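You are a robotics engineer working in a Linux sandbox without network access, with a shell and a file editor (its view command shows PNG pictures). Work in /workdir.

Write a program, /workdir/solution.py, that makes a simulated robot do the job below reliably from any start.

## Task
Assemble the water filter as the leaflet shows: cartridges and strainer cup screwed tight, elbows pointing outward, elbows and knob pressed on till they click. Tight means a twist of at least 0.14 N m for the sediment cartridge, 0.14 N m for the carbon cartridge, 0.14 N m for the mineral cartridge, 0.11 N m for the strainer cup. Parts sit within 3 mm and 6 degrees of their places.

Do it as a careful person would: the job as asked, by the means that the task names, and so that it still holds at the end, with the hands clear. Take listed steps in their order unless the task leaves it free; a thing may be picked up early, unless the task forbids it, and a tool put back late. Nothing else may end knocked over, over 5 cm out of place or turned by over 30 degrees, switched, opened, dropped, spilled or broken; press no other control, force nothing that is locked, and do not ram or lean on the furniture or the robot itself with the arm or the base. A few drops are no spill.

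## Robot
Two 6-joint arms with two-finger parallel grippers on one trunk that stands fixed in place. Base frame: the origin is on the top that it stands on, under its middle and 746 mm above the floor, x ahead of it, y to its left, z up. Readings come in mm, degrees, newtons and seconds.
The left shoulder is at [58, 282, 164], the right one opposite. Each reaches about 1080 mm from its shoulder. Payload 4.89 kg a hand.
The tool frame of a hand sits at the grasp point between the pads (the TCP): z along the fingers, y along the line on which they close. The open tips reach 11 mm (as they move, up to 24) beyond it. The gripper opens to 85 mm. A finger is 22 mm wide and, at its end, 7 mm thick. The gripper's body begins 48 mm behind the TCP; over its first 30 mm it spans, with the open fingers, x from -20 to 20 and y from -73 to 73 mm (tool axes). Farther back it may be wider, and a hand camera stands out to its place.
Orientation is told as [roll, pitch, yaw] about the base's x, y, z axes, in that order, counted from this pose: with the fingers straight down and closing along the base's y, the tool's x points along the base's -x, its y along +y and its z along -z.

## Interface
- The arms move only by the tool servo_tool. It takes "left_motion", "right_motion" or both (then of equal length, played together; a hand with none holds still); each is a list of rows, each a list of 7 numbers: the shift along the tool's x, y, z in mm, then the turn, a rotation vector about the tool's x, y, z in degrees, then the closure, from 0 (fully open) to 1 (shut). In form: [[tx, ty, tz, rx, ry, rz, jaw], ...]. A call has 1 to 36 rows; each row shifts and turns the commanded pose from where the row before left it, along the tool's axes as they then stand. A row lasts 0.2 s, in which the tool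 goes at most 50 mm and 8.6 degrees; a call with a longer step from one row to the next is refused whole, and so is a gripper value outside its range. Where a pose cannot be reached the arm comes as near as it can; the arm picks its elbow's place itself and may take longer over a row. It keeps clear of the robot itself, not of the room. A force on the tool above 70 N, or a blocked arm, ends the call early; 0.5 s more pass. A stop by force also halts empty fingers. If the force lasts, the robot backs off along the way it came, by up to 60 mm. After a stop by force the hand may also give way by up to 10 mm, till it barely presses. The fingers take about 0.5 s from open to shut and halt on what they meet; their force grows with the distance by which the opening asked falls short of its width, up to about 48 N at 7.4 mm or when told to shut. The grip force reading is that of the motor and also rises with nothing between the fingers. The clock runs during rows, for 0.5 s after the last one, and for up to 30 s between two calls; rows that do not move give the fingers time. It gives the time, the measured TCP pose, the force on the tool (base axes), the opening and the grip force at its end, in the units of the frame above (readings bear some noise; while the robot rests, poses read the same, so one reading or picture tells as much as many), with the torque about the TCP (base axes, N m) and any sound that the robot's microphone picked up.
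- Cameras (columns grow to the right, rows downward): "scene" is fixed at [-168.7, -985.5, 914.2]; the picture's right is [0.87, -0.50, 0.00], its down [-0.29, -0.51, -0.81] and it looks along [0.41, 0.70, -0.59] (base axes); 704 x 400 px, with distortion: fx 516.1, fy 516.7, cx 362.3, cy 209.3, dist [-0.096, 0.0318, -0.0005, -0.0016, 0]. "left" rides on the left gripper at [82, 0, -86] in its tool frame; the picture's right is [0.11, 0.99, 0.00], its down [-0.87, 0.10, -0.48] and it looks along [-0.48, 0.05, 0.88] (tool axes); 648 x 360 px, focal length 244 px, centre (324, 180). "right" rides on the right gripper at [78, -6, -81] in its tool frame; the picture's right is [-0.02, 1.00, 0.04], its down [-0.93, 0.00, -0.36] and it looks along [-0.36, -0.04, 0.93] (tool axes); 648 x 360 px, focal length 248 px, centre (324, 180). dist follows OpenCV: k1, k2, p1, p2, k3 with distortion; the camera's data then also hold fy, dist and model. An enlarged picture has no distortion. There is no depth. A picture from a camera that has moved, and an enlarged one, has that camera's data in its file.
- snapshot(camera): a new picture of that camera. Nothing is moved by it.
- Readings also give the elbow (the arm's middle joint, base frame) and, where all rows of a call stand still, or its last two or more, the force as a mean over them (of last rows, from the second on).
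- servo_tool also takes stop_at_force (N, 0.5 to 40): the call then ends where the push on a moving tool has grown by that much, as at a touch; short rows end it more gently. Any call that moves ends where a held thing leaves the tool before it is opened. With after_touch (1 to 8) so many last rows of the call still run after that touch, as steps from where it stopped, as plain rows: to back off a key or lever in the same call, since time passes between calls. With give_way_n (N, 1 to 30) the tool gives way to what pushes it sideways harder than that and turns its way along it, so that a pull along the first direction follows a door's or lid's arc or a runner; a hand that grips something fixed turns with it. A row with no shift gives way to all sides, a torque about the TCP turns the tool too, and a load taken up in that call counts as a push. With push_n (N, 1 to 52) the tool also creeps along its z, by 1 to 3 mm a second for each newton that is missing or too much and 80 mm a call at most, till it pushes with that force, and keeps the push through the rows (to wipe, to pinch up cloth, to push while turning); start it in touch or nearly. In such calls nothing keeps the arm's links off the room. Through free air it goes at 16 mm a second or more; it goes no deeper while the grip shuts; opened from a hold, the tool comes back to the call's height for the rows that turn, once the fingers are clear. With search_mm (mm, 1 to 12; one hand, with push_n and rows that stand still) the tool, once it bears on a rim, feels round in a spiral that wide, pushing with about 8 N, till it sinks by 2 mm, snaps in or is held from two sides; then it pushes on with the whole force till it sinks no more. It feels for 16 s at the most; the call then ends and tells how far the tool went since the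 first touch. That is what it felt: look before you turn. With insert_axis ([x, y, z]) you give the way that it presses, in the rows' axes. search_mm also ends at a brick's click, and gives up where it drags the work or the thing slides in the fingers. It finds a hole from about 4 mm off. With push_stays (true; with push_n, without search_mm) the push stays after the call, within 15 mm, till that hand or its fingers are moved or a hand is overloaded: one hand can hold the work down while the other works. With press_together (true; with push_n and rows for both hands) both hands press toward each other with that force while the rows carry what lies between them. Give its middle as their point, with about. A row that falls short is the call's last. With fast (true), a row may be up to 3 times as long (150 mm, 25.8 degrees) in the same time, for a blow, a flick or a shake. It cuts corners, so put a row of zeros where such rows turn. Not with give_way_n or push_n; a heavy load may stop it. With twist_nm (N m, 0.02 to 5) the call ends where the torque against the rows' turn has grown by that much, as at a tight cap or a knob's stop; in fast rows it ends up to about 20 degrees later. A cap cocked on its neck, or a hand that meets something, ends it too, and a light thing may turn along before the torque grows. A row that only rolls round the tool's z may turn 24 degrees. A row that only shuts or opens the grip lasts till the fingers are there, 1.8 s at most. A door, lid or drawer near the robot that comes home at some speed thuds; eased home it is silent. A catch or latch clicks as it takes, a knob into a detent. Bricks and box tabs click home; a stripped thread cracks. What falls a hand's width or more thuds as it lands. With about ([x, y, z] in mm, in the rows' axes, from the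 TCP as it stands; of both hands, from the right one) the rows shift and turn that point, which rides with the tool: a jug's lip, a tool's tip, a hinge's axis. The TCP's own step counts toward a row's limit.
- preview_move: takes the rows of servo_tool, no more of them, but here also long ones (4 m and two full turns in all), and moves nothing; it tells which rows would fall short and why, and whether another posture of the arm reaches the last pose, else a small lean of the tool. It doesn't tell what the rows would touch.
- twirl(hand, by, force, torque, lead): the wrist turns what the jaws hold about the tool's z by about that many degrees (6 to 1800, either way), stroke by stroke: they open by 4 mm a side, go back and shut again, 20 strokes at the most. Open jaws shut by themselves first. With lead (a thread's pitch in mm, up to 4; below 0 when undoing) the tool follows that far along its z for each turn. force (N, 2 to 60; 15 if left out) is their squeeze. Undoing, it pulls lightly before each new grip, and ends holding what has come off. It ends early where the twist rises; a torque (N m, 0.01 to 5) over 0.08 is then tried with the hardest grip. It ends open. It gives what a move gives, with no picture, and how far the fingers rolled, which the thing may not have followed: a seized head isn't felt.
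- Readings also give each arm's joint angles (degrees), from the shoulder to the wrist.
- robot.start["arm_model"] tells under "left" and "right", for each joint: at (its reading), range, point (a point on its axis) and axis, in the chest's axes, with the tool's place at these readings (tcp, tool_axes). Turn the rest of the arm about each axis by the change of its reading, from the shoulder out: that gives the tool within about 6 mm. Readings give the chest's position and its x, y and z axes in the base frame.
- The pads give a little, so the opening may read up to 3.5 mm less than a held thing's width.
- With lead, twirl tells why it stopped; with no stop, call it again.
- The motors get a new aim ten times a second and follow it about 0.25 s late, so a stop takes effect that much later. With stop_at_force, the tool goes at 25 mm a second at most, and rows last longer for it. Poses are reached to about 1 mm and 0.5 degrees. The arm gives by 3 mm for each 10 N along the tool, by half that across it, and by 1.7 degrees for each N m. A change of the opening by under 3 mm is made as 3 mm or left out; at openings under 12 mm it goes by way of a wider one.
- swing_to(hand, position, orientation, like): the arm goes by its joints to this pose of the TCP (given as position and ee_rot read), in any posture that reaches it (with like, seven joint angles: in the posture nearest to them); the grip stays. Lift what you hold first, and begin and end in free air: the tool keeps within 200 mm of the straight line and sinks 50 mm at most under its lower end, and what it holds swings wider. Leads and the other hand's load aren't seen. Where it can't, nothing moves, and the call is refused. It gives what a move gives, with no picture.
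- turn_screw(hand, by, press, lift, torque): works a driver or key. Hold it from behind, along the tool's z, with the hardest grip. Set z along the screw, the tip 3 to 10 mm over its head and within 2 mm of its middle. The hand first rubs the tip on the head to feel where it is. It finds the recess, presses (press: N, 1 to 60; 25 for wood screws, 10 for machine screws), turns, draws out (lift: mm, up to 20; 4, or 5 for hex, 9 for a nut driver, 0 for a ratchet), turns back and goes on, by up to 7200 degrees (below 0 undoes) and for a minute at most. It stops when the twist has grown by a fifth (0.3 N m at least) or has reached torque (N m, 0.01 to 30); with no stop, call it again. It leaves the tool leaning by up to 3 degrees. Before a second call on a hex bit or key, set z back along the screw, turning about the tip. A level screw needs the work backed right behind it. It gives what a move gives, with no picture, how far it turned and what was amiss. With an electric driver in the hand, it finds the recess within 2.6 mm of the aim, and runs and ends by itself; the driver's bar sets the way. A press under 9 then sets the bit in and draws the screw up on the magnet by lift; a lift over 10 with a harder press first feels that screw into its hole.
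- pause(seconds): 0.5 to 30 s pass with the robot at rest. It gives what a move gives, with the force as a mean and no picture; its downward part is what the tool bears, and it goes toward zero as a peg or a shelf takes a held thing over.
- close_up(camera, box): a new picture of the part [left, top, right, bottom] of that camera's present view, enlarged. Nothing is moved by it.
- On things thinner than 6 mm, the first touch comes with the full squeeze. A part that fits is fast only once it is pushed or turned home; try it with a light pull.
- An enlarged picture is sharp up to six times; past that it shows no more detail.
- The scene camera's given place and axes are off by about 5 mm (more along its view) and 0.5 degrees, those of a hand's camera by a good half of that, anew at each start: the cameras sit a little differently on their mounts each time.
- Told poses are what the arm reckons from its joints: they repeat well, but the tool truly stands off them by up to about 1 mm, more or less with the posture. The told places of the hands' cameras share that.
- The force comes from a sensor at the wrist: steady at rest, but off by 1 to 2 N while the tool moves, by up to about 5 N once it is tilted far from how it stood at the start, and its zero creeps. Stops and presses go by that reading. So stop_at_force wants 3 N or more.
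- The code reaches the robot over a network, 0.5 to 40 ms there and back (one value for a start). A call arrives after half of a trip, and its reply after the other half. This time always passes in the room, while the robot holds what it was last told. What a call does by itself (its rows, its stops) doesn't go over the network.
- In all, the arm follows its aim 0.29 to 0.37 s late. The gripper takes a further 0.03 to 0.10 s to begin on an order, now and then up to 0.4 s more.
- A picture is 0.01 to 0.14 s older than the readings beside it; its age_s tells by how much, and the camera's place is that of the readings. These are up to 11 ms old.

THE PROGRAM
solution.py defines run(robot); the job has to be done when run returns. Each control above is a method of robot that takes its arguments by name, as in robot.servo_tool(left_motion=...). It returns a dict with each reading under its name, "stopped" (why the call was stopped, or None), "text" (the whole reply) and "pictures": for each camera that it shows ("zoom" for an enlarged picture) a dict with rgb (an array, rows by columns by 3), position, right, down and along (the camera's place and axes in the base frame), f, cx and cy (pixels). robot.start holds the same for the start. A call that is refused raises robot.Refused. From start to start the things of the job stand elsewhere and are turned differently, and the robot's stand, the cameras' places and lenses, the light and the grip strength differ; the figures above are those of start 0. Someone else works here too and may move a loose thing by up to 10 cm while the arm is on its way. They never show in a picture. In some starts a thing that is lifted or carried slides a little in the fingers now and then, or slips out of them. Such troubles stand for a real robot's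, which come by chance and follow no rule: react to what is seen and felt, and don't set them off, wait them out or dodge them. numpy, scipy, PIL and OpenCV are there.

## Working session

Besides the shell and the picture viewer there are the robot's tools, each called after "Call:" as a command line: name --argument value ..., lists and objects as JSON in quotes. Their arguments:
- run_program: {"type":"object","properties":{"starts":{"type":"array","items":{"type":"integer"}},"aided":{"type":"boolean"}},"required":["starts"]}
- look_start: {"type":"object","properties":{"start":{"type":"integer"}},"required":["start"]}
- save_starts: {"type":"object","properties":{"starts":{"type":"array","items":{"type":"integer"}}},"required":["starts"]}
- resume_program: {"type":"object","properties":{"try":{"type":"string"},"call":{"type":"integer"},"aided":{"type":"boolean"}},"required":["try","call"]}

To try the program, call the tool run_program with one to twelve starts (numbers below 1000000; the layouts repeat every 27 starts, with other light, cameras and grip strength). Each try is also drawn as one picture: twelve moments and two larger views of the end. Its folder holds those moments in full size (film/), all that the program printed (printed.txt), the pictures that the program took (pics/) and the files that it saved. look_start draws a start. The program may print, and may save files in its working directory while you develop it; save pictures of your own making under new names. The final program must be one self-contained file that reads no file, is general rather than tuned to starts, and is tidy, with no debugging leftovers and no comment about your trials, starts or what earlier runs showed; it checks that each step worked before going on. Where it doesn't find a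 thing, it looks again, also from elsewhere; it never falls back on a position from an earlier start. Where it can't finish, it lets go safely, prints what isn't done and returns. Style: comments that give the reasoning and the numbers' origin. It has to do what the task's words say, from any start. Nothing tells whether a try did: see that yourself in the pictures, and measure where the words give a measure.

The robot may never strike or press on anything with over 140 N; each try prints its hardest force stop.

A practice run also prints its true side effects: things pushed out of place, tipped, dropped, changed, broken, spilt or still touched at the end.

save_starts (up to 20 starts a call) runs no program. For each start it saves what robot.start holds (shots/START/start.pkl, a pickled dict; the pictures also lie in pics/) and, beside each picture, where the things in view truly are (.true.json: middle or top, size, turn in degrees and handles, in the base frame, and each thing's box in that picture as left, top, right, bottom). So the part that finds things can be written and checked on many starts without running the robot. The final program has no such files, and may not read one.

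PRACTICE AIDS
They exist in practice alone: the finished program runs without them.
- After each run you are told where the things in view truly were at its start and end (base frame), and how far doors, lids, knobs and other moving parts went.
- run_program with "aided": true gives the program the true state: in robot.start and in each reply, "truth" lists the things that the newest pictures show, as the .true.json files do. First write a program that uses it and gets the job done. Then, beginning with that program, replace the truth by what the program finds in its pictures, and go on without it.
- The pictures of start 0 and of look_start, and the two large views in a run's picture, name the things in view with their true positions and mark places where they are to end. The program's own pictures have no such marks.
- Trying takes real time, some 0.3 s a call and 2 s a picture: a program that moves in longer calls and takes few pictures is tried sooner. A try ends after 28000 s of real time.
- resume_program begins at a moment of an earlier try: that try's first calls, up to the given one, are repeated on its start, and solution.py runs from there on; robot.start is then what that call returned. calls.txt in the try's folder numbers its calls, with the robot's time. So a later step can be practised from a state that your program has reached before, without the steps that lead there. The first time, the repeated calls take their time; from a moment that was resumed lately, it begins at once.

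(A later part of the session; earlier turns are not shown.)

```bash
cd /workdir && cat src/50_plan.py
```

```text
# ---------------------------------------------------------------------------
# Grips
# ---------------------------------------------------------------------------

HOVER = 65.0  # how far back along the fingers a hand waits and looks before it closes in
LIFT = 30.0  # loads rise and sink this far straight up and down
LEAST_GAP = 1.3  # the arm's and the cameras' errors together
LEAST_BITE = 3.0  # a round part that is caught nearer to the pads' edge shoots out
STANDING, LYING = 0, 90  # leans of a part
# From roomy to tight: how far the hand keeps off other things, and each pad off the part.
ALLOWANCES = ((4, 6), (1.5, 4), (0, 3), (-4, 2.5))


def within_pad(from_tips):
    """How far inside a pad's outline (22 by 38 mm) these points lie, seen along the tool's y."""
    return np.minimum(11 - np.abs(from_tips[:, 0]), 19 - np.abs(from_tips[:, 2] + 19))


class Grip:
    """A way to hold a thing: `hold` is its frame in the tool's. The fingers come up to it with
    `slack` on each side of its width."""

    def __init__(self, hold, width, slack, is_sure=True):
        self.hold, self.width, self.is_sure = hold, width, is_sure
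        self.opening = min(width + 2 * slack, FULL_OPENING)

    def tool(self, frame, back=0.0):
        """The tool's pose for the part in this frame, drawn back along the fingers."""
        return frame @ inverse(self.hold) @ pose(place=-back * Z)

    def narrowed(self):
        """To let go of a part on the crowded manifold, the fingers open by 3 mm a side only."""
        return Grip(self.hold, self.width, 3)

    def passes_over(self, thing, room):
        """Whether the open hand gets into this grip without touching the part."""
        part, gripper = Obstacles(thing.moved_to(self.hold).solids()), room.gripper(self.opening)
        return all(part.gap(gripper - [0, 0, back, 0]) > LEAST_GAP for back in (0, 12, 30))

    def fits_in(self, room, frame, gap=LEAST_GAP):
        """Whether there is room to come, close and lift; or, backward, to set down and leave."""
        stations = ([(self.tool(frame), self.width)]
                    + [(self.tool(frame, back), self.opening) for back in (0, HOVER, 12, 32)]
                    + [(shifted(self.tool(frame), up * Z), self.width) for up in (LIFT, LIFT / 2)])
        return all(room.gap_at(*station) >= gap for station in stations)


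def pinch(thing, turn, point, inset, slack):
    """The grip whose fingertips reach `inset` beyond this point of the part. It isn't sure if a
    collar or spout is only just caught or only just missed."""
    from_tips = (thing.scale * (thing.shape.surface - point)) @ turn - inset * Z
    inner, pinched, outer = (np.r_[0, from_tips[within_pad(from_tips) > depth, 1]]
                             for depth in (1, -1, -3))
    width = np.ptp(pinched)
    centring = [0, -(pinched.min() + pinched.max()) / 2, tip_reach(width) - inset]
    return Grip(pose(turn.T, centring - thing.scale * point @ turn), width, slack,
                is_sure=np.ptp(outer) - np.ptp(inner) < 3)


def grip_turn(roll, lean, flip):
    """The tool's axes in a part's: it closes across the part's axis, along its x turned by roll,
    and leans from pointing at the part's foot."""
    return rot(Z, roll) @ rot(X, lean) @ rot(Z, flip) @ DOWN


def top_grips(thing, slack):
    """Grips from straight above, as mounting wants them. An elbow is taken by its back and the end
    of its spout: only so does the hand fit beside the cartridges."""
    part = thing.shape
    for roll in range(0, 360, 15 if part.spout is None else 180):
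        yield pinch(thing, grip_turn(roll, 0, 90), part.grip_heights[0] * Z, part.inset, slack)


def slanted_grips(thing, slack, lean):
    """All other grips, best first, for a part that is to be set down at this lean. The hand
    should slant about as far one way when it takes it as the other way when it sets it down."""
    part, ground, options = thing.shape, thing.surface()[:, 2].min(), []
    rolls = range(0, 180, 15) if part.spout is None else (-8, 0, 8, 90)
    angles = itertools.product(rolls, np.arange(-180, 180, 7.5), (90, -90))
    ways = [(turn, height * Z, rank) for turn in itertools.starmap(grip_turn, angles)
            for rank, height in enumerate(part.grip_heights)]
    if part.height() * thing.scale < FULL_OPENING - 2 * slack:
        # End to end; the flat ends also hold off centre, which keeps the pads off a board's edge.
        turns = [rot(Z, roll) @ rot(X, flip) for roll in range(0, 360, 15) for flip in (90, -90)]
        ways += [(turn, part.height() / 2 * Z + aside * turn[:, 0], 3)
                 for turn in turns for aside in (0, 5, -5)]
    upright_flanks = (part.flanks[:, 5] > 0.9) & (np.abs(part.flanks[:, 7]) < 0.1)
    least_bite = LEAST_BITE if part is MESH else max(LEAST_BITE, slack - 1.5)  # the mesh is thin
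    for turn, point, rank in ways:
        across, closing, pointing = (thing.frame[:3, :3] @ turn).T
        skew, slant = abs(angle_between(closing, Z) - 90), angle_between(pointing, -Z)
        slant_after = angle_between(turn[:, 2], -upward(part, turn[:, 2], lean))
        if skew > 40 or max(slant, slant_after) > 70:
            continue
        # The fingertips' lowest corner stays 2 mm above what the part rests on.
        spare = thing.at(point)[2] - ground - 2 - 11 * abs(across[2]) - 20 * abs(closing[2])
        axis = thing.scale * (part.flanks[upright_flanks, :3] - point) @ turn
        for inset in np.arange(min(part.inset, spare / abs(pointing[2])), -8, -3):
            bite = min(within_pad(axis - inset * Z).max(), 8)
            if part.spout is not None and abs(turn[0, 1]) > 0.9 and point[2] > 14:
                spout_end = thing.scale * (SPOUT_END - point) @ turn - inset * Z
                bite = min(bite, within_pad(spout_end[None])[0] + 2)  # a flat end needs less
            if bite > least_bite:
                cost = skew / 12 + (slant ** 2 + slant_after ** 2) / 900 + 0.5 * rank - 0.5 * bite
                options.append((cost - 0.01 * inset, turn, point, inset))
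    grips = (pinch(thing, *option, slack) for _, *option in sorted(options, key=lambda o: o[0]))
    return (grip for grip in grips if grip.is_sure)


def shoves(thing, direction):
    """Ways to set the shut fingers just behind a part so as to push it: upright and low if there
    is room, else leaning, aside or higher up."""
    axes = rot(Z, heading(direction))
    points, middle = thing.surface() @ axes, thing.middle() @ axes
    tips = lattice(spaced(-11, 11, 6), (-13, 0, 13), tip_reach(0) - spaced(0, 38, 6))
    leans = [np.eye(3), rot(X, 25), rot(X, -25), rot(Y, 25), rot(Y, -25)]
    heights = np.arange(points[:, 2].min() + 2, points[:, 2].max() - 5, 5)
    yaws = (180, 90, -90, 0)
    for lean, aside, height, yaw in itertools.product(leans, (0, 7, -7), heights, yaws):
        turn = lean @ rot(Z, yaw) @ DOWN
        fingers = tips @ turn.T
        place = np.array([0, middle[1] + aside - fingers[fingers[:, 2].argsort()[:15], 1].mean(),
                          height - fingers[:, 2].min()])
        apart = points[:, None] - (fingers + place)
        meet = np.linalg.norm(apart[..., 1:], axis=-1) < 7
        if meet.any():
            tool = pose(axes) @ pose(turn, place + (apart[meet][:, 0].min() - 3) * X)
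            yield Grip(inverse(tool) @ thing.frame, 0, 0)


def upward(part, pointing, lean):
    """What is up, in the part's axes, once fingers that point this way have set it down."""
    if lean == STANDING:
        return Z
    if part.spout is None:
        return unit(-pointing * [1, 1, 0] + 1e-6 * X)
    return min(ELBOW_SIDES, key=lambda rest: rest[2] @ pointing)[2]


# ---------------------------------------------------------------------------
# Choosing a hand, a grip and a place
# ---------------------------------------------------------------------------

class Move:
    """A hand takes a thing with a grip and brings it into the frame `goal`. By its kind, it is to
    "mount" it there, to "put" it down, or to "slide" it there. The other arm meanwhile rests with
    its first joint at `swivel`."""

    def __init__(self, kind, thing, stance, grip, goal):
        self.kind, self.thing, self.grip, self.goal = kind, thing, grip, goal
        self.hand, self.swivel = stance


class Planner:
    """Finds the next move for one part. Only a part that stands can be taken from above and
    mounted, so any other is first stood up on a free place, or laid where that can be done."""

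    def __init__(self, table, lenses, part, deadline=math.inf):
        self.table, self.lenses, self.part, self.deadline = table, lenses, part, deadline
        self.rooms, self.outlooks, self.dead_ends = {}, {}, collections.Counter()
        near = "left" if table.things[part].middle()[1] > 0 else "right"
        self.stances = [(hand, swivel) for swivel in (0, 35, -60) for hand in (near, OTHER[near])]

    def places(self):
        return {hand: list(itertools.islice(self.free_places(hand), 8)) for hand in HANDS}

    def room(self, stance, margin):
        if time.process_time() > self.deadline:
            raise TimeoutError
        if (stance, margin) not in self.rooms:
            self.rooms[stance, margin] = Room(stance[0], self.table.obstacles(self.part, margin),
                                              self.lenses, resting_joints(stance[1]))
        return self.rooms[stance, margin]

    def clearance(self, places, *without):
        things = Obstacles(self.table.solids(self.part, *without) + mast())
        return np.minimum(things.distances(places + 5 * Z).min(axis=0),
                          Obstacles(self.table.walls()).distances(places).min(axis=0) - 120)

    def free_places(self, hand):
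        """Places on the table or between the pegs of the cartridges' board, out of the shoulders'
        swing. Roomy and near ones come first, and those far from the table's left end: that is
        only about 600 mm from the manifold, and a part that slips out may roll half as far."""
        table, thing, board = self.table, self.table.things[self.part], BOARDS[0]
        places = lattice(range(200, 601, 20), range(-100, 521, 20), [table.height()]) @ MIRROR[hand]
        clear = self.clearance(places)
        if board in table.things:
            on_board = table.things[board].at(lattice([-12, 0, 12], [-40, 40], [BOARD_TOP]))
            places, clear = np.r_[places, on_board], np.r_[clear, self.clearance(on_board, board)]
        way = np.linalg.norm(places - thing.middle(), axis=1)
        outward = np.maximum(places[:, 1] - table.things[MANIFOLD].frame[1, 3] - 200, 0)
        from_shoulder = np.linalg.norm((np.abs(places) - ARM_ROOT)[:, :2], axis=1)
        worth = np.minimum(clear, 100) - 0.1 * way - 0.7 * outward
        worth[(clear < 42) | (from_shoulder < 265)] = -FAR
        if thing.lean() < 10:
            worth[way < 70] = -FAR  # standing it where it stands would gain nothing
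        while worth.max() > -FAR:
            place = places[worth.argmax()]
            yield place
            worth[np.linalg.norm(places - place, axis=1) < 70] = -FAR

    def placings(self, thing, stance, grip, lean):
        """Frames in which a part so held can be set down at this lean, the least turned first."""
        up, room = upward(self.part, grip.hold[2, :3], lean), self.room(stance, 8)
        hand = room.gripper(grip.opening)
        lowest = (carry(inverse(grip.hold), hand[:, :3]) @ up - hand[:, 3]).min()
        if lowest < thing.scale * (self.part.surface @ up).min() + LEAST_GAP:
            return
        turn = turn_onto(thing.frame[:3, :3] @ up, Z) @ thing.frame[:3, :3]
        for place in self.places[stance[0]]:
            for yaw in sorted(range(-180, 180, 30), key=abs):
                frame = shifted(thing.resting(rot(Z, yaw) @ turn), place)
                hovering = thing.moved_to(shifted(frame, 7 * Z))
                if room.obstacles.gap(hovering.balls()) > 3 and grip.fits_in(room, frame):
                    yield frame

    def takes(self, thing, grips, stance, margin):
        room = self.room(stance, margin)
        return (grip for grip in grips
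                if grip.fits_in(room, thing.frame) and grip.passes_over(thing, room))

    def seatings(self, grip, stance):
        """The frames in which a part so held can be seated. Best are those that put the camera in
        front of the manifold, where it sees most of it."""
        seat, front = self.table.seated(self.part).frame, -self.table.things[MANIFOLD].frame[:3, 1]
        goals = [seat @ pose(rot(Z, yaw))
                 for yaw in (range(0, 360, 10) if self.part.spout is None else [0])]
        goals.sort(key=lambda goal: -grip.tool(goal)[:3, 0] @ front)
        return (goal for goal in goals if grip.narrowed().fits_in(self.room(stance, 0), goal))

    def mountings(self, thing, margin, slack):
        def roll(move):
            return np.ptp([joints_for(move.hand, move.grip.tool(frame))[5]
                           for frame in (thing.frame, move.goal)])

        for stance in self.stances:
            moves = [Move("mount", thing, stance, grip, goal)
                     for grip in self.takes(thing, top_grips(thing, slack), stance, margin)
                     for goal in itertools.islice(self.seatings(grip, stance), 1)]
            yield from filter(self.has_route, sorted(moves, key=roll))

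    def leads_on(self, thing, lean):
        """Whether a part set down like this could be taken further, with room to spare."""
        key = tuple(np.round(thing.frame, 1).ravel())
        if key not in self.outlooks:
            self.outlooks[key] = any(self.mountings(thing, 8, 6) if lean == STANDING
                                     else self.puttings(thing, 8, 6, STANDING))
        return self.outlooks[key]

    def shortlists(self, thing, grips, margin):
        """For each stance, the grips that leave room for the gripper: a test that they share."""
        def has_room(grip):
            hand = self.room(self.stances[0], margin).gripper(grip.opening)
            return things.gap(np.c_[carry(grip.tool(thing.frame), hand[:, :3]), hand[:, 3]], 2) > 1

        things = Obstacles(self.table.obstacles(self.part, margin))
        return zip(self.stances, itertools.tee(filter(has_room, grips), len(self.stances)))

    def puttings(self, thing, margin, slack, lean):
        for stance, grips in self.shortlists(thing, slanted_grips(thing, slack, lean), margin):
            for grip in self.takes(thing, grips, stance, margin):
                for goal in self.placings(thing, stance, grip, lean):
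                    move = Move("put", thing, stance, grip, goal)
                    if self.leads_on(squared(thing.moved_to(goal)), lean) and self.has_route(move):
                        yield move
                        break

    def clearings(self, thing):
        """Moves that take a loose neighbour out of the way."""
        near = Obstacles(thing.solids())
        others = [other for shape, other in self.table.things.items()
                  if other is not thing and shape in self.table.loose()
                  and near.gap(other.balls()) < 28]
        for allowance, other in itertools.product(ALLOWANCES[:-1], others):
            planner = Planner(self.table, self.lenses, other.shape, self.deadline)
            for lean in (STANDING, LYING):
                yield from planner.puttings(other, *allowance, lean)

    def can_slide(self, thing, goal):
        """Whether the thing would keep clear of all others, or only graze what is near already.
        It rides over what is as flat as the manifold's discs."""
        others = Obstacles(self.table.obstacles(self.part))
        gaps = np.array([others.distances(thing.moved_to(frame).surface() + 3 * Z).min(axis=1)
                         for frame in straight(thing.frame, goal, 8, 3)])
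        return np.all(gaps > np.minimum(gaps[0], 1.5) - 1)

    def slidings(self, thing, grips, goal):
        for stance, shortlist in self.shortlists(thing, grips, 0):
            for grip in self.takes(thing, shortlist, stance, 0):
                if all(grip.fits_in(self.room(stance, 0), frame)
                       for frame in straight(thing.frame, goal, 12, 5)[1:]):
                    yield Move("slide", thing, stance, grip, goal)
                    break

    def pushes(self, distances):
        """Some run just along the manifold's sides, the only way out of a groove beside it."""
        directions = spokes(16) @ self.table.things[MANIFOLD].frame[:3, :3].T
        return [distance * direction for distance in distances for direction in directions]

    def nudges(self, thing, pushes):
        for push in pushes:
            yield from self.slidings(thing, shoves(thing, push), shifted(thing.frame, push))

    def freeings(self, thing):
        """Pushes that take a part away from what keeps the fingers from getting round it."""
        def frees(push):
            pushed = thing.moved_to(shifted(thing.frame, push))
            return self.can_slide(thing, pushed.frame) and any(
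                any(self.takes(pushed, grips, stance, 4)) for stance in self.stances[:2])

        grips = list(itertools.islice(slanted_grips(thing, 6, LYING), 40))
        if not frees(0 * X):
            yield from self.nudges(thing, filter(frees, self.pushes((25, 45, 80, 140, 200))))

    def last_resorts(self, thing):
        """Any push, since the part will then lie otherwise; rather a clear one, away from the
        nearest tall things. Chance has a say too, lest a vain push be made over and over."""
        def drawback(push):
            crowding = np.exp(-others.distances([thing.middle() + push + 20 * Z]) / 40).sum()
            is_blocked = not self.can_slide(thing, shifted(thing.frame, push))
            return is_blocked, crowding * DICE.uniform(1, 1.5)

        others = Obstacles(self.table.solids(self.part, *BOARDS) + mast())
        yield from self.nudges(thing, sorted(self.pushes((12, 25, 45, 80)), key=drawback))

    def has_route(self, move):
        """Whether the hand finds its way from its rest to the part, on with it, and back. A search
        that fails takes long, so after two the hand is written off for this errand."""
        grip, frames, stance = move.grip, (move.thing.frame, move.goal), (move.hand, move.swivel)
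        errand = (stance, *(tuple(frame[:2, 3] // 50) for frame in frames))
        if self.dead_ends[errand] >= 2:
            return False
        lifted = [joints_for(move.hand, shifted(grip.tool(frame), LIFT * Z)) for frame in frames]
        waiting = [joints_for(move.hand, grip.tool(frame, HOVER)) for frame in frames]
        room = self.room(stance, 0)
        found = (any(room.routes(*lifted, grip.width, move.thing.moved_to(grip.hold).balls()))
                 and all(any(room.routes(resting_joints(), end, grip.opening)) for end in waiting))
        self.dead_ends[errand] += not found
        return found

    def moves(self):
        """Room round the fingers counts for more than saving a move. Each kind of move gets a
        minute of thought; one that exists is mostly found within seconds."""
        thing, searches = self.table.things[self.part], []
        for margin, slack in ALLOWANCES:
            if margin < 0:
                searches += [self.clearings(thing), self.freeings(thing)]
            if thing.lean() < 10:
                searches.append(self.mountings(thing, margin, slack))
            searches += [self.puttings(thing, margin, slack, lean) for lean in (STANDING, LYING)]
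        for search in [*searches, self.last_resorts(thing)]:
            self.deadline = time.process_time() + 60
            with contextlib.suppress(TimeoutError):
                yield from search


def leaves_room(table, lenses, frame, reserve):
    """Whether a hand gets at every port with the manifold in this frame, even if the work should
    nudge it by `reserve` toward the robot's post."""
    model, frame = Table(), shifted(frame, -reserve * unit(frame[:3, 3] * [1, 1, 0]))
    model.things = {shape: thing for shape, thing in table.things.items() if shape is LEAFLET}
    model.mounted, model.surveyed = list(PARTS), True
    model.note(table.things[MANIFOLD].moved_to(frame))
    while model.mounted:
        planner = Planner(model, lenses, model.mounted.pop())
        thing = model.things.pop(planner.part)
        if not any(any(planner.takes(thing, top_grips(thing, 3), stance, 0))
                   for stance in planner.stances):
            return False
    return True


def manifold_slides(table, lenses):
    """Moves that make room by drawing the manifold a little way by one of its studs. It stays well
    within the 50 mm by which a thing may end out of place."""
    base, planner, handles = table.things[MANIFOLD], Planner(table, lenses, MANIFOLD), []
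    for x, y, radius, *_ in STUDS:
        stud, width = base.at((x, y, DECK + DISC)), 2 * radius * base.scale
        tools = [pose(rot(Z, yaw) @ DOWN, stud + (2.5 + tip_reach(width)) * Z)
                 for yaw in sorted(range(0, 360, 30), key=lambda yaw: abs(yaw - 180))]
        grips = [Grip(inverse(tool) @ base.frame, width, 5) for tool in tools]
        if any(any(planner.takes(base, grips, stance, 0)) for stance in planner.stances):
            handles.append((stud, grips))
    for distance, (stud, grips), way in itertools.product(range(10, 66, 5), handles, spokes(24)):
        # Drawn off its middle it also turns, against the friction of its corners, 150 mm out.
        lever = (stud - base.frame[:3, 3]) * [1, 1, 0]
        yaw = np.degrees(distance * np.cross(lever, way)[2] / (150 ** 2 + lever @ lever))
        goal = shifted(turned(base.frame, rot(Z, yaw), stud), distance * way)
        if (np.linalg.norm(goal[:3, 3] - base.frame[:3, 3]) < 42 and planner.can_slide(base, goal)
                and leaves_room(table, lenses, goal, 8)):
            yield from planner.slidings(base, grips, goal)
```

```bash
cd /workdir && cat src/80_handle.py src/90_job.py
```

```text
# ---------------------------------------------------------------------------
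# Handling a part
# ---------------------------------------------------------------------------

PRESS = 54.0  # N; push fits take up to 45, and the robot stops at 70
DRAG = 25.0  # N; the bare manifold slides under about half of this
HOLD_DOWN = 12.0  # N; makes a thread catch, and keeps the loose manifold from turning along
SNUG, TIGHT = 0.1, 0.3  # N m; a free thread takes 0.03, and the task asks for at most 0.14


class Handling:
    """Carries out one move, from reaching for the part to being clear of it again."""

    def __init__(self, lookout, move):
        self.lookout, self.pilot, self.table = lookout, lookout.pilot, lookout.table
        self.move, self.part, self.hand, self.grip = move, move.thing.shape, move.hand, move.grip
        self.held = None  # the part in the tool's frame
        self.earlier_clicks = self.pilot.clicks

    def perform(self):
        pilot, hand, grip = self.pilot, self.hand, self.grip
        pilot.make_way_for(hand, self.move.swivel)
        pilot.jaws(hand, grip.opening)
        pilot.travel(hand, grip.tool(self.table.things[self.part].frame, HOVER))
        thing = self.lookout.inspect(hand, self.part)
        # If it lies otherwise than was planned for, the move is planned anew.
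        is_near = len(straight(pilot.tool(hand), grip.tool(thing.frame, HOVER), 8, 8)) == 2
        if is_near and grip.fits_in(pilot.room(hand, self.part, -4), thing.frame, gap=0):
            {"mount": self.mount, "put": self.put, "slide": self.slide}[self.move.kind](thing)

    def put(self, thing):
        with self.holding(thing), self.lifted(thing):
            self.carry_over(self.move.goal, LIFT)
            self.held = self.lookout.inspect_hold(self.hand, self.held)
            self.lower(self.move.goal, 20)
            self.table.note(thing.moved_to(self.move.goal))

    def slide(self, thing):
        """The arm gives under the friction, so a second stroke makes up for what is left."""
        with self.holding(thing):
            for _ in range(2):
                self.pilot.line(self.hand, self.move.goal @ inverse(self.held.frame), step=2,
                                turn=1, stop_at_force=DRAG if self.part is MANIFOLD else BUMP)
        self.table.note(thing.moved_to(self.move.goal))
        self.table.surveyed = False

    def mount(self, thing):
        table, part = self.table, self.part
        if part.fastening == "screwed" or not table.is_on_port(thing):
            with self.holding(thing):
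                self.grip = self.grip.narrowed()
                if not table.is_on_port(thing):
                    with self.lifted(thing):
                        self.offer()
                        self.sink()
                if part.fastening == "screwed":
                    self.screw()
        self.look_at_seat()
        if part.fastening == "pressed" and table.is_on_port(table.things[part]):
            self.press()
            self.look_at_seat()
        _, above, angle = table.misfit(table.things[part])
        # The task's limits, less the error of measuring. A click tells the height more surely.
        is_home = self.has_clicked() if part.fastening == "pressed" else above < 2
        if not is_home or angle > 5:
            raise Setback(f"the {part.name} sits {above:.1f} mm high and {angle:.0f} degrees off")
        table.mounted.append(part)

    def has_clicked(self):
        if self.pilot.clicks > self.earlier_clicks:
            self.table.clicked.add(self.part)
        return self.part in self.table.clicked

    def look_at_seat(self):
        self.lookout.inspect(self.hand, MANIFOLD)
        self.table.note(self.lookout.inspect_seat(self.hand, self.part))

    def where(self):
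        """The held part, in the base frame."""
        return self.held.moved_to(self.pilot.tool(self.hand) @ self.held.frame)

    def above_seat(self):
        return self.table.misfit(self.where())[1]

    def is_holding(self):
        """The pads give, so the opening may read up to 3.5 mm less than the width."""
        return -5 < self.pilot.opening(self.hand) - self.grip.width < 2.5

    def squeeze(self):
        """The thin mesh is spared the full force of the jaws."""
        reply = self.pilot.jaws(self.hand, self.grip.width - 3 if self.part is MESH else 0)
        if reply["stopped"] or not self.is_holding():
            raise Setback(f"the fingers missed the {self.part.name}")

    @contextlib.contextmanager
    def holding(self, thing):
        """Takes hold of the thing; whatever happens then, lets go of it and backs away."""
        pilot, hand, grip = self.pilot, self.hand, self.grip
        try:
            pilot.expect_free(pilot.line(hand, grip.tool(thing.frame, HOVER - 10)))
            pilot.expect_free(pilot.line(hand, grip.tool(thing.frame), step=4, stop_at_force=BUMP))
            self.squeeze()
            hold = inverse(pilot.tool(hand)) @ thing.frame
            hold[1, 3] = grip.hold[1, 3]
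            self.held = thing.moved_to(hold)
            yield
        finally:
            pilot.jaws(hand, self.grip.opening)
            pilot.shift(hand, -HOVER * pilot.tool(hand)[:3, 2], step=12)

    @contextlib.contextmanager
    def lifted(self, thing):
        """Lifts the held part. After a setback it is put back, rather than let go in the air."""
        self.pilot.expect_free(self.pilot.shift(self.hand, LIFT * Z, step=5, stop_at_force=BUMP))
        try:
            self.check_hold()
            yield
        except Setback:
            if self.is_holding():
                self.pilot.shift(self.hand, LIFT * Z, step=8)
                self.carry_over(thing.frame, LIFT)
                self.lower(thing.frame, 20)
            raise

    def carry_over(self, frame, height):
        tool = shifted(frame @ inverse(self.held.frame), height * Z)
        self.pilot.travel(self.hand, tool, self.held)
        self.check_hold()

    def check_hold(self):
        if not self.is_holding():
            raise Setback(f"the {self.part.name} slipped out")

    def lower(self, frame, from_height):
        self.touch_down(frame @ inverse(self.held.frame), from_height)

    def touch_down(self, tool, from_height):
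        """Goes to that height above this pose of the tool, then slowly on till it touches."""
        pilot, above = self.pilot, shifted(tool, from_height * Z)
        pilot.expect_free(pilot.line(self.hand, above, step=5, stop_at_force=BUMP))
        pilot.shift(self.hand, -(from_height + 3) * Z, step=1.5, stop_at_force=TOUCH)

    def offer(self):
        """Sets the part on its port. Seen from the same place, part and port share most errors."""
        on_manifold = inverse(self.table.things[MANIFOLD].frame) @ self.move.goal
        if self.part is CUP:
            self.check_mesh()
        self.carry_over(self.move.goal, 45)
        # The pad that hides the end of a spout also keeps it from twisting by much.
        self.held = self.lookout.inspect_hold(self.hand, self.held, twist=0.5)
        self.table.things[self.part] = self.where()
        goal = self.lookout.inspect(self.hand, MANIFOLD).frame @ on_manifold
        above = shifted(goal @ inverse(self.held.frame), 40 * Z)
        self.pilot.expect_free(self.pilot.line(self.hand, above))
        self.lower(goal, 17)

    def check_mesh(self):
        """The mesh is loose till the cup covers it, so someone may have taken it out. It shows from
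        under the cup while that is still 100 mm up."""
        self.carry_over(self.move.goal, 100)
        self.table.things[CUP] = self.where()
        self.lookout.inspect(self.hand, MANIFOLD)
        self.table.mounted.remove(MESH)
        self.lookout.inspect_seat(self.hand, MESH)
        self.table.mounted.append(MESH)

    def sink(self):
        """A light push lets the chamfers guide the part in; failing that, it feels for the bore."""
        pilot, hand, entry = self.pilot, self.hand, self.part.entry * self.table.scale()
        if self.above_seat() > entry:
            pilot.follow(hand, [pilot.tool(hand)], still=10, push_n=BUMP)
        if self.above_seat() > entry:
            reply = pilot.follow(hand, [pilot.tool(hand)], push_n=BUMP, search_mm=4)
            if self.above_seat() > entry + 2 * ("held from" in reply["text"]):
                raise Setback(f"the {self.part.name} does not go onto its port")

    def press(self):
        """The part would slide between the pads, so the shut fingertips press on its top."""
        pilot, hand = self.pilot, self.hand
        viewpoint, top = pilot.tool(hand), self.table.things[self.part].at(self.part.height() * Z)
        pilot.jaws(hand, 0)
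        free_force = pilot.force(hand)[2]
        self.touch_down(pose(viewpoint[:3, :3], top + tip_reach(0) * Z), 6)
        for _ in range(14):
            missing = PRESS - (pilot.force(hand)[2] - free_force)
            if missing < 0 or pilot.clicks > self.earlier_clicks:
                break
            pilot.shift(hand, -min(2.5, 1 + missing / STIFFNESS) * Z)
        pilot.shift(hand, LIFT * Z, step=8)
        pilot.line(hand, viewpoint)
        pilot.jaws(hand, self.grip.opening)
        if not self.has_clicked():
            raise Setback(f"the {self.part.name} does not click")

    def stroke_poses(self):
        """The tool's poses, 3 degrees apart, through the arc in which it can turn the part; and
        how many come before the present one. Their height suits the part all down the thread."""
        seat, room = self.table.seated(self.part), self.pilot.room(self.hand, self.part)
        grasped = self.where().at(self.part.grip_heights[0] * Z)
        upright = self.grip.tool(pose(seat.frame[:3, :3], [*grasped[:2], seat.frame[2, 3] + 3]))
        yaw = heading(self.pilot.tool(self.hand)[:3, 0]) - heading(upright[:3, 0])

        def is_free(tool):
            return all(room.gap_at(shifted(tool, up * Z), self.grip.width + more) > LEAST_GAP
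                       for up in (-3, 4) for more in (0, 7))

        back, on = (list(itertools.takewhile(is_free, (
            turned(upright, rot(Z, yaw + way * angle), grasped) for angle in range(3, 300, 3))))
            for way in (1, -1))
        return [*reversed(back), turned(upright, rot(Z, yaw), grasped), *on], len(back)

    def screw(self):
        """Strokes run quickly till the twist rises, as the seal is met; then slowly, since the arm
        stops late and the thread's end is hard."""
        pilot, hand = self.pilot, self.hand
        arc, first = self.stroke_poses()
        axis, turned_by, is_snug = self.where().at(self.part.grip_heights[0] * Z), 0, False
        while turned_by < 1500:  # the threads have about 2.2 turns, and may take one to catch
            start, angle = pilot.tool(hand), 3 * (len(arc) - 1 - first)
            steps = spaced(0, min(angle, 36), 1) if is_snug else spaced(0, angle, 8)
            free_torque = pilot.torque(hand)[2]
            reply = pilot.follow(hand, [turned(start, rot(-Z, step), axis) for step in steps],
                                 still=0, push_n=HOLD_DOWN, twist_nm=TIGHT if is_snug else SNUG)
            resists = "torque grew" in (reply["stopped"] or "")
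            if not resists:  # a stop of any other kind says nothing about the thread
                pilot.expect_free(reply)
            # Weak jaws may slip round the part a little short of the twist that would stop them.
            if is_snug and (resists or pilot.torque(hand)[2] - free_torque > 0.8 * TIGHT):
                return
            is_snug |= resists
            turned_by += max(steps[-1], 15)
            pilot.jaws(hand, self.grip.width + 7)
            roll = pilot.joints(hand)[5]
            reached = np.argmin([abs(joints_for(hand, tool)[5] - roll) for tool in arc])
            first = np.clip(len(arc) - 13, 0, reached) if is_snug else 0
            way_back = [pilot.tool(hand), *arc[reached:first:-2], arc[first]]
            pilot.expect_free(pilot.follow(hand, way_back))
            self.squeeze()
        raise Setback(f"the {self.part.name} does not get tight")


# ---------------------------------------------------------------------------
# The job
# ---------------------------------------------------------------------------

MOVES_PER_PART = 20  # a part takes three or four at most; the rest is for setbacks
VAIN_SURVEYS = 5  # a part that so many surveys in a row don't find is no longer on the table


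class Fitter:
    """Mounts the parts one by one. After any setback it finds out afresh how things stand."""

    def __init__(self, robot):
        self.table = Table()
        self.pilot = Pilot(robot, self.table)
        self.lookout = Lookout(self.pilot)
        self.vain_surveys = 0

    def get_clear(self):
        for hand in HANDS:
            rise = CRUISE + 10 - self.pilot.tool(hand)[2, 3]
            if rise > 0:
                self.pilot.shift(hand, rise * Z)

    def moves(self, part):
        table, lenses = self.table, self.pilot.lenses
        if not table.mounted and not leaves_room(table, lenses, table.things[MANIFOLD].frame, 3):
            yield from manifold_slides(table, lenses)
        yield from Planner(table, lenses, part).moves()

    def advance(self, part, choices):
        """Makes the next move for this part, drawn from so many of the best ones."""
        if not self.table.surveyed:
            self.get_clear()
            Survey(self.lookout).carry_out()
        self.vain_surveys = 0 if part in self.table.things else self.vain_surveys + 1
        if self.vain_surveys:
            raise Setback(f"the {part.name} is not to be seen")
        moves = self.moves(part)
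        favourites = list(itertools.islice(moves, choices))
        DICE.shuffle(favourites)
        for move in itertools.islice(itertools.chain(favourites, moves), 30):
            with contextlib.suppress(NoWay):
                Handling(self.lookout, move).perform()
                return
        raise Setback(f"no hand gets at the {part.name}")

    def assemble(self):
        self.pilot.draw_in()
        moves, setbacks, choices = collections.Counter(), collections.Counter(), 1
        while self.table.loose():
            part = self.table.loose()[0]
            if moves[part] >= MOVES_PER_PART or self.vain_surveys >= VAIN_SURVEYS:
                break
            try:
                self.advance(part, choices)
                choices = 1
            except Setback as setback:
                print(f"Setback: {setback}.")
                # One setback may be chance; if they repeat, the same move shouldn't be made again.
                choices = 1 + 3 * setbacks[part]
                setbacks[part] += 1
                self.table.surveyed = False
            moves[part] += part not in self.table.mounted
        self.get_clear()
        for hand in HANDS:
            self.pilot.make_way_for(hand)


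def run(robot):
    fitter = Fitter(robot)
    try:
        fitter.assemble()
    except Setback as setback:
        print(f"The arms stay where they are: {setback}.")
    missing = ", ".join(part.name for part in fitter.table.loose())
    print(f"Not done: {missing}." if missing else "The filter is assembled.")
```

```bash
cd /workdir && cat src/45_table.py src/60_arms.py src/65_pilot.py src/30_kin.py
```

```text
# ---------------------------------------------------------------------------
# What is known of the table
# ---------------------------------------------------------------------------

# Qualities of a sighting. In close-ups a true fit has about 0.35, a wrong one about 0.1.
GLIMPSED, SEEN, SURELY_SEEN = 0.08, 0.15, 0.22
CLOSE_RANGE = 20.0  # how far round a glimpse a close look settles the matter
ALL_TURNS = Rotation.random(1500, random_state=0).as_matrix()


def squared(thing, noise=5.0):
    """A resting part without what is noise in its fit: if it stands, it stands straight, and a
    round one, whose roll can't be seen, has its x level."""
    turn, axis = thing.frame[:3, :3], thing.frame[:3, 2]
    if not noise < thing.lean() < 180 - noise:
        axis = np.sign(axis[2]) * Z
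    if thing.shape.spout is None:
        level = unit(np.cross(Z, axis) + 1e-6 * X)
        squaring = np.c_[level, np.cross(axis, level), axis] @ turn.T
    else:
        squaring = turn_onto(turn[:, 2], axis)
    return thing.moved_to(turned(thing.frame, squaring, thing.middle()))


class Table:
    """The things as they were last seen."""

    def __init__(self):
        self.things = {}  # by shape
        self.mounted = []  # the parts that are done; they go with the manifold
        self.clicked = set()
        self.surveyed = False  # if not, a loose part may be anywhere

    def loose(self):
        return [part for part in PARTS if part not in self.mounted]

    def height(self):
        return self.things[MANIFOLD].frame[2, 3]

    def scale(self):
        return self.things[MANIFOLD].scale

    def seated(self, part):
        """The part as it is to sit on the manifold."""
        base = self.things[MANIFOLD]
        turn = base.frame[:3, :3] @ rot(Z, part.spout or 0)
        return Thing(part, pose(turn, base.at(part.seat)), base.scale)

    def on_port(self, part):
        """The part at each stage of its way from the rim of its port to its seat."""
        seated = self.seated(part)
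        return [seated.moved_to(shifted(seated.frame, up * Z)) for up in (0, 3, 6, 9, 12)]

    def misfit(self, thing):
        """How far a part is from its seat: mm to the side, mm above and degrees."""
        off = inverse(self.seated(thing.shape).frame) @ thing.frame
        is_round = thing.shape.spout is None
        angle = thing.lean() if is_round else np.linalg.norm(turn_vector(off[:3, :3]))
        return np.linalg.norm(off[:2, 3]), off[2, 3], angle

    def is_on_port(self, thing):
        """Whether a part is ready to be fastened. One that uses up half of the 6 degrees allowed
        is better set on anew, as long as it is loose."""
        aside, above, angle = self.misfit(thing)
        return (aside < 4 and above < thing.shape.entry * thing.scale
                and (angle < 3 or thing.shape in self.clicked))

    def note(self, thing):
        self.things[thing.shape] = squared(thing) if thing.shape in PARTS else thing
        self.things.update({part: self.seated(part) for part in self.mounted})

    def solids(self, *without):
        return [solid for shape, thing in self.things.items() if shape not in without
                for solid in thing.solids()]

    def walls(self):
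        """The wall runs close behind the leaflet's stand, askew by up to 7 degrees either way.
        Till the leaflet is seen, the arms keep out of where the two may stand."""
        if LEAFLET not in self.things:
            return [block(pose(), (490, -330, 0), (FAR, 440, 200)),
                    block(pose(), (530, -330, 0), (FAR, 440, 275)),
                    block(pose(), (590, -FAR, -FAR), (FAR, FAR, FAR))]
        foot = self.things[LEAFLET].at((0, 210, 0))
        return [block(pose(rot(Z, skew), foot), (0, -FAR, -FAR), (FAR, FAR, FAR))
                for skew in (-7, 7)]

    def obstacles(self, without=None, margin=0.0):
        """What an arm has to keep off, padded by the margin except where things lie on it.
        A margin below zero lets the fingers nudge loose parts."""
        floor = self.height() if self.surveyed else TALLEST
        solids = self.walls() + [block(pose(), (-FAR, -FAR, -FAR), (FAR, FAR, floor))]
        for shape, thing in self.things.items():
            if shape in BOARDS:
                solids += thing.solids()[:1] + thing.solids(np.clip(margin, 0, 1.5))[1:]
            elif shape is not without:
                solids += thing.solids(margin if shape in self.loose() else max(margin, 0))
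        return solids

    def spots(self, shape, area, step, heights):
        """Places in the area (two corners) on which a part could rest, clear of other things."""
        xs, ys = (np.arange(low, high, step) for low, high in np.transpose(area))
        spots = lattice(xs, ys, self.height() + self.scale() * np.array(heights))
        on_deck = Obstacles(self.things[MANIFOLD].solids()[:1]).distances(spots)[0] < 8
        spots = spots[on_deck | (spots[:, 2] < self.height() + DECK / 2)]
        for solid in self.solids(shape, *BOARDS) + mast():  # one by one, to spare memory
            spots = spots[Obstacles([solid]).distances(spots + 8 * Z)[0] > 0]
        return spots

    def is_possible(self, thing):
        """Whether the thing would stick neither in the table nor in another thing."""
        others = Obstacles(self.solids(thing.shape, *BOARDS) + mast())
        return (thing.surface()[:, 2].min() > self.height() - 4
                and np.mean(others.distances(thing.surface()).min(axis=0) < 0) < 0.15)

    def grounded(self, thing):
        """Views from above tell heights least well, so the table or a board settles it."""
        for level in (0, BOARD_TOP * self.scale()):
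            gap = thing.surface()[:, 2].min() - self.height() - level
            if abs(gap) < 2.5:
                return thing.moved_to(shifted(thing.frame, -gap * Z))
        return thing

    def sight_board(self, board, area, views):
        turns = [rot(Z, yaw) for yaw in range(0, 360, 4)]
        model, spots = Thing(board, pose(), self.scale()), self.spots(board, area, 7, [0])
        guesses = candidates(model, turns, spots, views, 7, 12)
        return best_fit(guesses, views, FLAT, COARSE, self.solids(board))

    def best_among(self, part, turns, spots, views, known):
        model = Thing(part, pose(), self.scale())
        guesses = [fit(guess, views, reaches=FINE[:3])
                   for guess in candidates(model, turns, spots, views, part.spacing + 1, 14)]
        guesses = [*filter(self.is_possible, guesses), *known] or guesses[:1]
        return best_fit(guesses, views, FREE, FINE[1:], self.solids(part), retries=12)

    def sight(self, part, area, views, ruled_out=()):
        """The best sighting of a part that rests in this area or sits on its port, but for the
        surroundings of the things that are ruled out."""
        def is_open(places):
            gaps = np.linalg.norm(places[..., None, :2] - closed, axis=-1)
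            return gaps.min(axis=-1, initial=FAR) > CLOSE_RANGE

        closed = np.reshape([thing.middle()[:2] for thing in ruled_out], (-1, 2))
        spots = self.spots(part, area, part.spacing + 1, [0, BOARD_TOP, DECK])
        known = [thing for thing in self.on_port(part) if is_open(thing.middle())]
        return self.best_among(part, part.rests(), spots[is_open(spots)], views, known)

    def sight_closely(self, thing, views):
        """Once a part's place is known, it is tried every way round: it may lean on something."""
        part, (x, y, _), step = thing.shape, thing.middle(), thing.shape.spacing + 1
        near = step * np.arange(-4, 5)
        heights = np.maximum(thing.surface()[:, 2].min() + near[3:-2], self.height())
        spots = lattice(x + near, y + near, heights)
        # The mesh's two ends are alike, so it is never on its head.
        for turns in (part.rests(), ALL_TURNS[(ALL_TURNS[:, 2, 2] > -0.3) | (part is not MESH)]):
            sighting = self.best_among(part, turns, spots, views, [thing])
            thing = sighting.thing
        if not 20 < thing.lean() < 160:
            # What seems to stand askew more likely stands straight, unless that fits much worse.
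            rival = best_fit([squared(thing, 20)], views, UPRIGHT, FINE, self.solids(part), 6)
            sighting = rival if rival.weight > 0.85 * sighting.weight else sighting
        sighting.thing = self.grounded(squared(sighting.thing))
        return sighting


# ---------------------------------------------------------------------------
# Driving the arms
# ---------------------------------------------------------------------------

ROWS_PER_CALL = 36
SHARPEST_ZOOM = 6
STIFFNESS = 3.3  # N for each mm that the arm gives along the tool
TOUCH, BUMP = 4.0, 8.0  # N, meant and unmeant; the reading wanders by up to 2 while the tool moves


class Setback(Exception):
    """A step did not work out; the caller gets clear, looks again and retries."""


class NoWay(Setback):
    """A hand can't get to a pose. Nothing has moved."""


class Arms:
    """The robot's controls and its latest readings."""

    def __init__(self, robot):
        self.robot = robot
        self.readings = dict(robot.start)
        self.clicks = 0  # heard so far
        self.asked_opening = {hand: min(self.opening(hand), FULL_OPENING) for hand in HANDS}

    def call(self, control, **arguments):
        try:
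            reply = getattr(self.robot, control)(**arguments)
        except self.robot.Refused as refusal:
            raise Setback(f"{control} was refused: {refusal}") from refusal
        self.readings.update(reply)
        self.clicks += bool(re.search("heard:.*(snap|click)", reply["text"]))
        if "passed its limit" in (reply.get("stopped") or ""):
            print(f"Overload at {self.readings['clock']} s: {reply['stopped']}.")
        return reply

    @staticmethod
    def expect_free(reply):
        if reply["stopped"]:
            raise Setback(reply["stopped"])

    def tool(self, hand):
        turn = Rotation.from_euler("xyz", self.readings[f"{hand}_ee_rot"], degrees=True)
        return pose(turn.as_matrix() @ DOWN, self.readings[f"{hand}_position"])

    def joints(self, hand):
        """Reckoned from the pose where that works, since the angles read to 0.1 degree only."""
        joints = joints_for(hand, self.tool(hand))
        return np.delete(self.readings[f"{hand}_joint angles"], 2) if joints is None else joints

    def opening(self, hand):
        return self.readings[f"{hand}_gripper_width"]

    def force(self, hand):
        return np.array(self.readings[f"{hand}_contact_force"])

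    def torque(self, hand):
        return np.array(self.readings[f"{hand}_torque"])

    def rows(self, hand, poses):
        jaw = float(np.clip(1 - self.asked_opening[hand] / FULL_OPENING, 0, 1))
        steps = [inverse(a) @ b for a, b in zip(poses, poses[1:])]
        return [np.r_[step[:3, 3], turn_vector(step[:3, :3]), jaw].tolist() for step in steps]

    def follow(self, hand, poses, still=2, **options):
        """Goes through the poses, the first being the present one. Rows are steps from the pose
        last commanded, so a few still rows let the arm settle till its reading equals that."""
        rows = self.rows(hand, list(poses) + [poses[-1]] * still)
        reply = {"stopped": None}
        for first in range(0, len(rows), ROWS_PER_CALL):
            motion = {f"{hand}_motion": rows[first:first + ROWS_PER_CALL]}
            reply = self.call("servo_tool", **motion, **options)
            if reply["stopped"]:
                break
        return reply

    def line(self, hand, goal, step=20.0, turn=6.0, **options):
        """Straight to a pose, by at most `step` mm and `turn` degrees a row."""
        return self.follow(hand, straight(self.tool(hand), goal, step, turn), **options)

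    def shift(self, hand, by, step=20.0, **options):
        return self.line(hand, shifted(self.tool(hand), by), step, **options)

    def jaws(self, hand, opening):
        self.asked_opening[hand] = min(opening, FULL_OPENING)
        return self.follow(hand, [self.tool(hand)])

    def reaches(self, hand, poses):
        """Whether the robot itself holds these poses, taken in turn from here, to be in reach."""
        picks = np.unique(np.linspace(0, len(poses) - 1, ROWS_PER_CALL).round().astype(int))
        rows = self.rows(hand, [self.tool(hand)] + [poses[i] for i in picks])
        return "fall short" not in self.call("preview_move", **{f"{hand}_motion": rows})["text"]


def poses_along(hand, way, step=42.0, turn=8.0):
    """Tool poses a row apart along joint waypoints. The first and last row of each leg are
    halved, so that the arm neither jerks its load nor cuts the corner."""
    poses = [tool_pose(hand, way[0])]
    for start, goal in zip(way, way[1:]):
        shares = np.linspace(0, 1, 61)
        fine = [tool_pose(hand, start + share * (goal - start)) for share in shares]
        steps = [inverse(a) @ b for a, b in zip(fine, fine[1:])]
        used = np.cumsum([0] + [max(np.linalg.norm(s[:3, 3]) / step,
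                                    np.linalg.norm(turn_vector(s[:3, :3])) / turn) for s in steps])
        if used[-1] > 1e-3:
            marks = spaced(0, used[-1], 1)
            marks = np.unique(np.r_[marks[1:], marks[1] / 2, used[-1] - marks[1] / 2])
            poses += [tool_pose(hand, start + share * (goal - start))
                      for share in np.interp(marks, used, shares)]
    return poses


class Pilot(Arms):
    """Takes the hands from place to place, round what is on the table."""

    def __init__(self, robot, table):
        super().__init__(robot)
        self.table = table
        pictures = robot.start["pictures"]
        self.cameras = {hand: Camera(pictures[hand], self.tool(hand)) for hand in HANDS}
        self.lenses = {hand: self.cameras[hand].mount[:3, 3].copy() for hand in HANDS}

    def room(self, hand, without=None, margin=0.0):
        things = self.table.obstacles(without, margin)
        return Room(hand, things, self.lenses, self.joints(OTHER[hand]))

    def draw_in(self):
        """The hands start out by the wall. They rise above the leaflet and come straight back."""
        for hand in HANDS:
            tool = self.tool(hand)
            tool[2, 3] = max(tool[2, 3], 330)
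            self.line(hand, tool)
            tool[:2, 3] = 400, SIDE[hand] * 270
            self.line(hand, tool, step=40)

    def travel(self, hand, goal, held=None):
        """Brings the tool to a pose; among the things, it comes down by feel. A held part is told
        in the tool's frame."""
        joints, room = joints_for(hand, goal), self.room(hand, held and held.shape)
        ways = [] if joints is None else room.routes(self.joints(hand), joints, self.opening(hand),
                                                     held and held.balls())
        way = next((way for way in itertools.islice(ways, 8)
                    if self.reaches(hand, poses_along(hand, way))), None)
        if way is None:
            raise NoWay(f"the {hand} hand finds no way")
        if held or goal[2, 3] < CRUISE - 20:
            flight, descent = poses_along(hand, way[:-1]), poses_along(hand, way[-2:], step=12)
            self.expect_free(self.follow(hand, flight, still=0))
            self.expect_free(self.follow(hand, descent, stop_at_force=BUMP))
        else:
            self.expect_free(self.follow(hand, poses_along(hand, way), still=3))

    def park(self, hand, swivel=0):
        if np.abs(self.joints(hand) - resting_joints(swivel)).max() > 2:
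            self.travel(hand, tool_pose(hand, resting_joints(swivel)))

    def make_way_for(self, hand, swivel=0):
        """Parks the other arm; if this one is in its way, this one first."""
        try:
            self.park(OTHER[hand], swivel)
        except NoWay:
            self.park(hand)
            self.park(OTHER[hand], swivel)

    def aim(self, hand, eye, target, yaw):
        """Brings the camera to about this place, with the target in the part of its picture that
        the fingers leave free. Tells whether there was a way."""
        mount, sight = self.cameras[hand].mount, unit(np.subtract(target, eye))
        for nearer, more in itertools.product((0, 30, 60), (0, 15, -15, 30, -30, 60, -60)):
            turn = rot(Z, yaw + more) @ DOWN
            turn = turn_onto(turn @ mount[:3, :3] @ [0, -0.21, 1], sight) @ turn
            goal = pose(turn, eye + nearer * sight - turn @ mount[:3, 3])
            if self.room(hand).gap_at(goal, self.opening(hand)) > 5:
                with contextlib.suppress(NoWay):
                    self.travel(hand, goal)
                    return True
        return False

    def photograph(self, hand, points, grain):
        """A view of these points at `grain` mm a pixel, made of as many close-ups as that takes."""
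        camera, tool, other = self.cameras[hand], self.tool(hand), OTHER[hand]
        local = carry(inverse(tool @ camera.mount), points)
        pixels = local[:, :2] / np.maximum(local[:, 2:], 1) * camera.focal + camera.size / 2
        low, high = np.clip([pixels.min(axis=0), pixels.max(axis=0)], 0, camera.size)
        tile = camera.size / np.clip(local[:, 2].mean() / camera.focal / grain, 1, SHARPEST_ZOOM)
        pitch = tile - 2  # tiles overlap by two pixels
        counts = np.maximum(np.ceil((high - low - 2) / pitch), 1)
        corners = (low + high - 2 - counts * pitch) / 2 + pitch * lattice(*map(np.arange, counts))
        boxes = [np.r_[corner, corner + tile] for corner in corners.clip(0, camera.size - tile)]
        pictures = [self.call("close_up", camera=hand, box=box.tolist())["pictures"]["zoom"]
                    for box in np.round(boxes, 2)]
        links = arm_links(hand, self.joints(hand))[:4] + arm_links(other, self.joints(other))
        fingers = gripper_boxes(self.opening(hand), self.lenses[hand])[:-1]
        blockers = [block(tool, low, high) for low, high, _ in fingers]
        return View(pictures, tool, camera, blockers + [rod(*link) for link in links])


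# ---------------------------------------------------------------------------
# The arms: joints, and the room that links and gripper take
# ---------------------------------------------------------------------------

HANDS = ("left", "right")
OTHER = {"left": "right", "right": "left"}
SIDE = {"left": 1, "right": -1}
MIRROR = {hand: np.diag([1.0, SIDE[hand], 1.0]) for hand in HANDS}
FULL_OPENING = 85.0

# The left arm, as robot.start["arm_model"] describes it; the right one is its mirror image.
ARM_ROOT = np.array([60.0, 420.0, 164.0])
UPPER_ARM, FOREARM, WRIST_LINK, TOOL_LENGTH = 425.0, 392.0, 100.0, 242.0
UPPER_ARM_ASIDE, FOREARM_ASIDE, WRIST_ASIDE = 138.0, 7.0, 134.0
# The model's ranges less a reserve. The fifth joint stays off 0 and 180, where the wrist locks.
JOINT_LOW = np.array([-120.0, -70.0, 12.0, -60.0, 22.0, -172.0])
JOINT_HIGH = np.array([120.0, 105.0, 153.0, 265.0, 158.0, 172.0])


def arm_frames(joints):
    """Of the left arm: its plane's axes, the elbow and wrist in them, and the wrist's axes."""
    lean, bend = np.radians([joints[1], joints[1] + joints[2]])
    plane = rot(Z, -joints[0])
    elbow = UPPER_ARM * np.array([math.sin(lean), 0, math.cos(lean)])
    wrist = elbow + FOREARM * np.array([math.sin(bend), 0, math.cos(bend)])
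    return plane, elbow, wrist, plane @ rot(Y, joints[1] + joints[2] - joints[3])


def tool_pose(hand, joints):
    plane, _, wrist, axes = arm_frames(joints)
    turn = axes @ rot(X, joints[4] - 90) @ rot(Z, joints[5]) @ DOWN
    place = (ARM_ROOT + plane @ (wrist - WRIST_ASIDE * Y) + WRIST_LINK * axes[:, 0]
             + TOOL_LENGTH * turn[:, 2])
    return pose(MIRROR[hand] @ turn @ MIRROR[hand], MIRROR[hand] @ place)


def joints_for(hand, tool):
    """The joint angles for a tool pose, elbow up and wrist unflipped; None if out of reach."""
    turn = MIRROR[hand] @ tool[:3, :3] @ MIRROR[hand]
    centre = MIRROR[hand] @ tool[:3, 3] - TOOL_LENGTH * turn[:, 2] - ARM_ROOT
    ahead_squared = centre[0] ** 2 + centre[1] ** 2 - WRIST_ASIDE ** 2
    if ahead_squared < 100.0 ** 2:  # nearer to its own axis the first joint would whip round
        return None
    ahead = math.sqrt(ahead_squared)
    swivel = heading(centre) + heading([ahead, WRIST_ASIDE])
    rest = rot(Z, -swivel) @ turn @ DOWN
    pitch = math.atan2(rest[0, 2], rest[2, 2])
    out, up = ahead - WRIST_LINK * math.cos(pitch), centre[2] + WRIST_LINK * math.sin(pitch)
    cosine = (out ** 2 + up ** 2 - UPPER_ARM ** 2 - FOREARM ** 2) / (2 * UPPER_ARM * FOREARM)
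    if abs(cosine) > 1:
        return None
    bend = math.acos(cosine)
    lean = math.atan2(out, up) - math.atan2(FOREARM * math.sin(bend), UPPER_ARM + FOREARM * cosine)
    joints = np.degrees([math.radians(wrapped(-swivel)), lean, bend, lean + bend - pitch,
                         math.acos(np.clip(rest[1, 2], -1, 1)), math.atan2(rest[1, 0], rest[1, 1])])
    return joints if np.all((joints >= JOINT_LOW) & (joints <= JOINT_HIGH)) else None


def tip_reach(opening):
    """How far the fingertips stand beyond the TCP. They swing on links of 57 mm; this gives
    the data sheet's 11 mm when open and 24 mm when shut."""
    return math.sqrt(57.15 ** 2 - (opening / 2 - 5.5) ** 2) - 32.6


def gripper_boxes(opening, lens):
    """The gripper as boxes (low corner, high corner, safety margin) in the tool's axes, pads
    first. Sizes are the data sheet's or were read off pictures of one hand by the other."""
    tip, half = tip_reach(opening), opening / 2
    finger = [((-11, half, tip - 38), (11, half + 7, tip), 0),  # pad
              ((-11, half + 7, tip - 38), (11, half + 13, tip - 6), 0),  # its backing
              ((-16, half, tip - 55), (16, half + 31, tip - 38), 2),  # knuckle
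              ((-18, 0, -66), (18, max(half + 31, half / 2 + 50), min(tip - 55, -40)), 2),  # links
              ((-20, 0, -96), (20, 63 + half / 6, -66), 2)]  # cranks
    boxes = []
    for low, high, margin in finger:
        boxes.append((np.array(low, float), np.array(high, float), margin))
        boxes.append((np.array([low[0], -high[1], low[2]], float),
                      np.array([high[0], -low[1], high[2]], float), margin))
    boxes.append((np.array([-54.0, -16, -122]), np.array([-20.0, 16, -84]), 3))  # plug housing
    boxes.append((lens + [-40, -15, -38], lens + [17, 15, 3], 6))  # camera and bracket
    return boxes


def gripper_points(opening, lens):
    """Rows of (x, y, z, radius) that cover the gripper; close-set on the fingers."""
    rows = []
    for low, high, margin in gripper_boxes(opening, lens):
        points = lattice(*(spaced(a, b, 12 if margin else 4.5) for a, b in zip(low, high)))
        points = points[np.any((points == low) | (points == high), axis=1)]
        rows.append(np.c_[points, np.full(len(points), margin)])
    rows.append([(0, 0, z, 41) for z in range(-118, -200, -16)])  # round body, 75 mm across
    return np.vstack(rows)


def arm_links(hand, joints):
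    """The links as (end, end, radius): shoulder, upper arm, elbow, forearm, three of the wrist."""
    plane, elbow, wrist, axes = arm_frames(joints)

    def at(point, aside):
        return ARM_ROOT + plane @ (point - aside * Y)

    centre = at(wrist, WRIST_ASIDE) + WRIST_LINK * axes[:, 0]
    along = -(axes @ rot(X, joints[4] - 90))[:, 2]
    links = [(ARM_ROOT, at(0 * X, 172), 66),
             (at(0 * X, UPPER_ARM_ASIDE), at(elbow, UPPER_ARM_ASIDE), 54),
             (at(elbow, 160), at(elbow, FOREARM_ASIDE), 62),
             (at(elbow, FOREARM_ASIDE), at(wrist, FOREARM_ASIDE), 42),
             (at(wrist, -15), at(wrist, WRIST_ASIDE), 44),
             (at(wrist, WRIST_ASIDE) - 20 * axes[:, 0], centre, 44),
             (centre - 32 * along, centre + 50 * along, 44)]
    return [(MIRROR[hand] @ a, MIRROR[hand] @ b, radius) for a, b, radius in links]


def link_balls(links):
    return np.vstack([np.c_[points, np.full(len(points), radius)]
                      for points, radius in ((spaced(a, b, 30), r) for a, b, r in links)])
```

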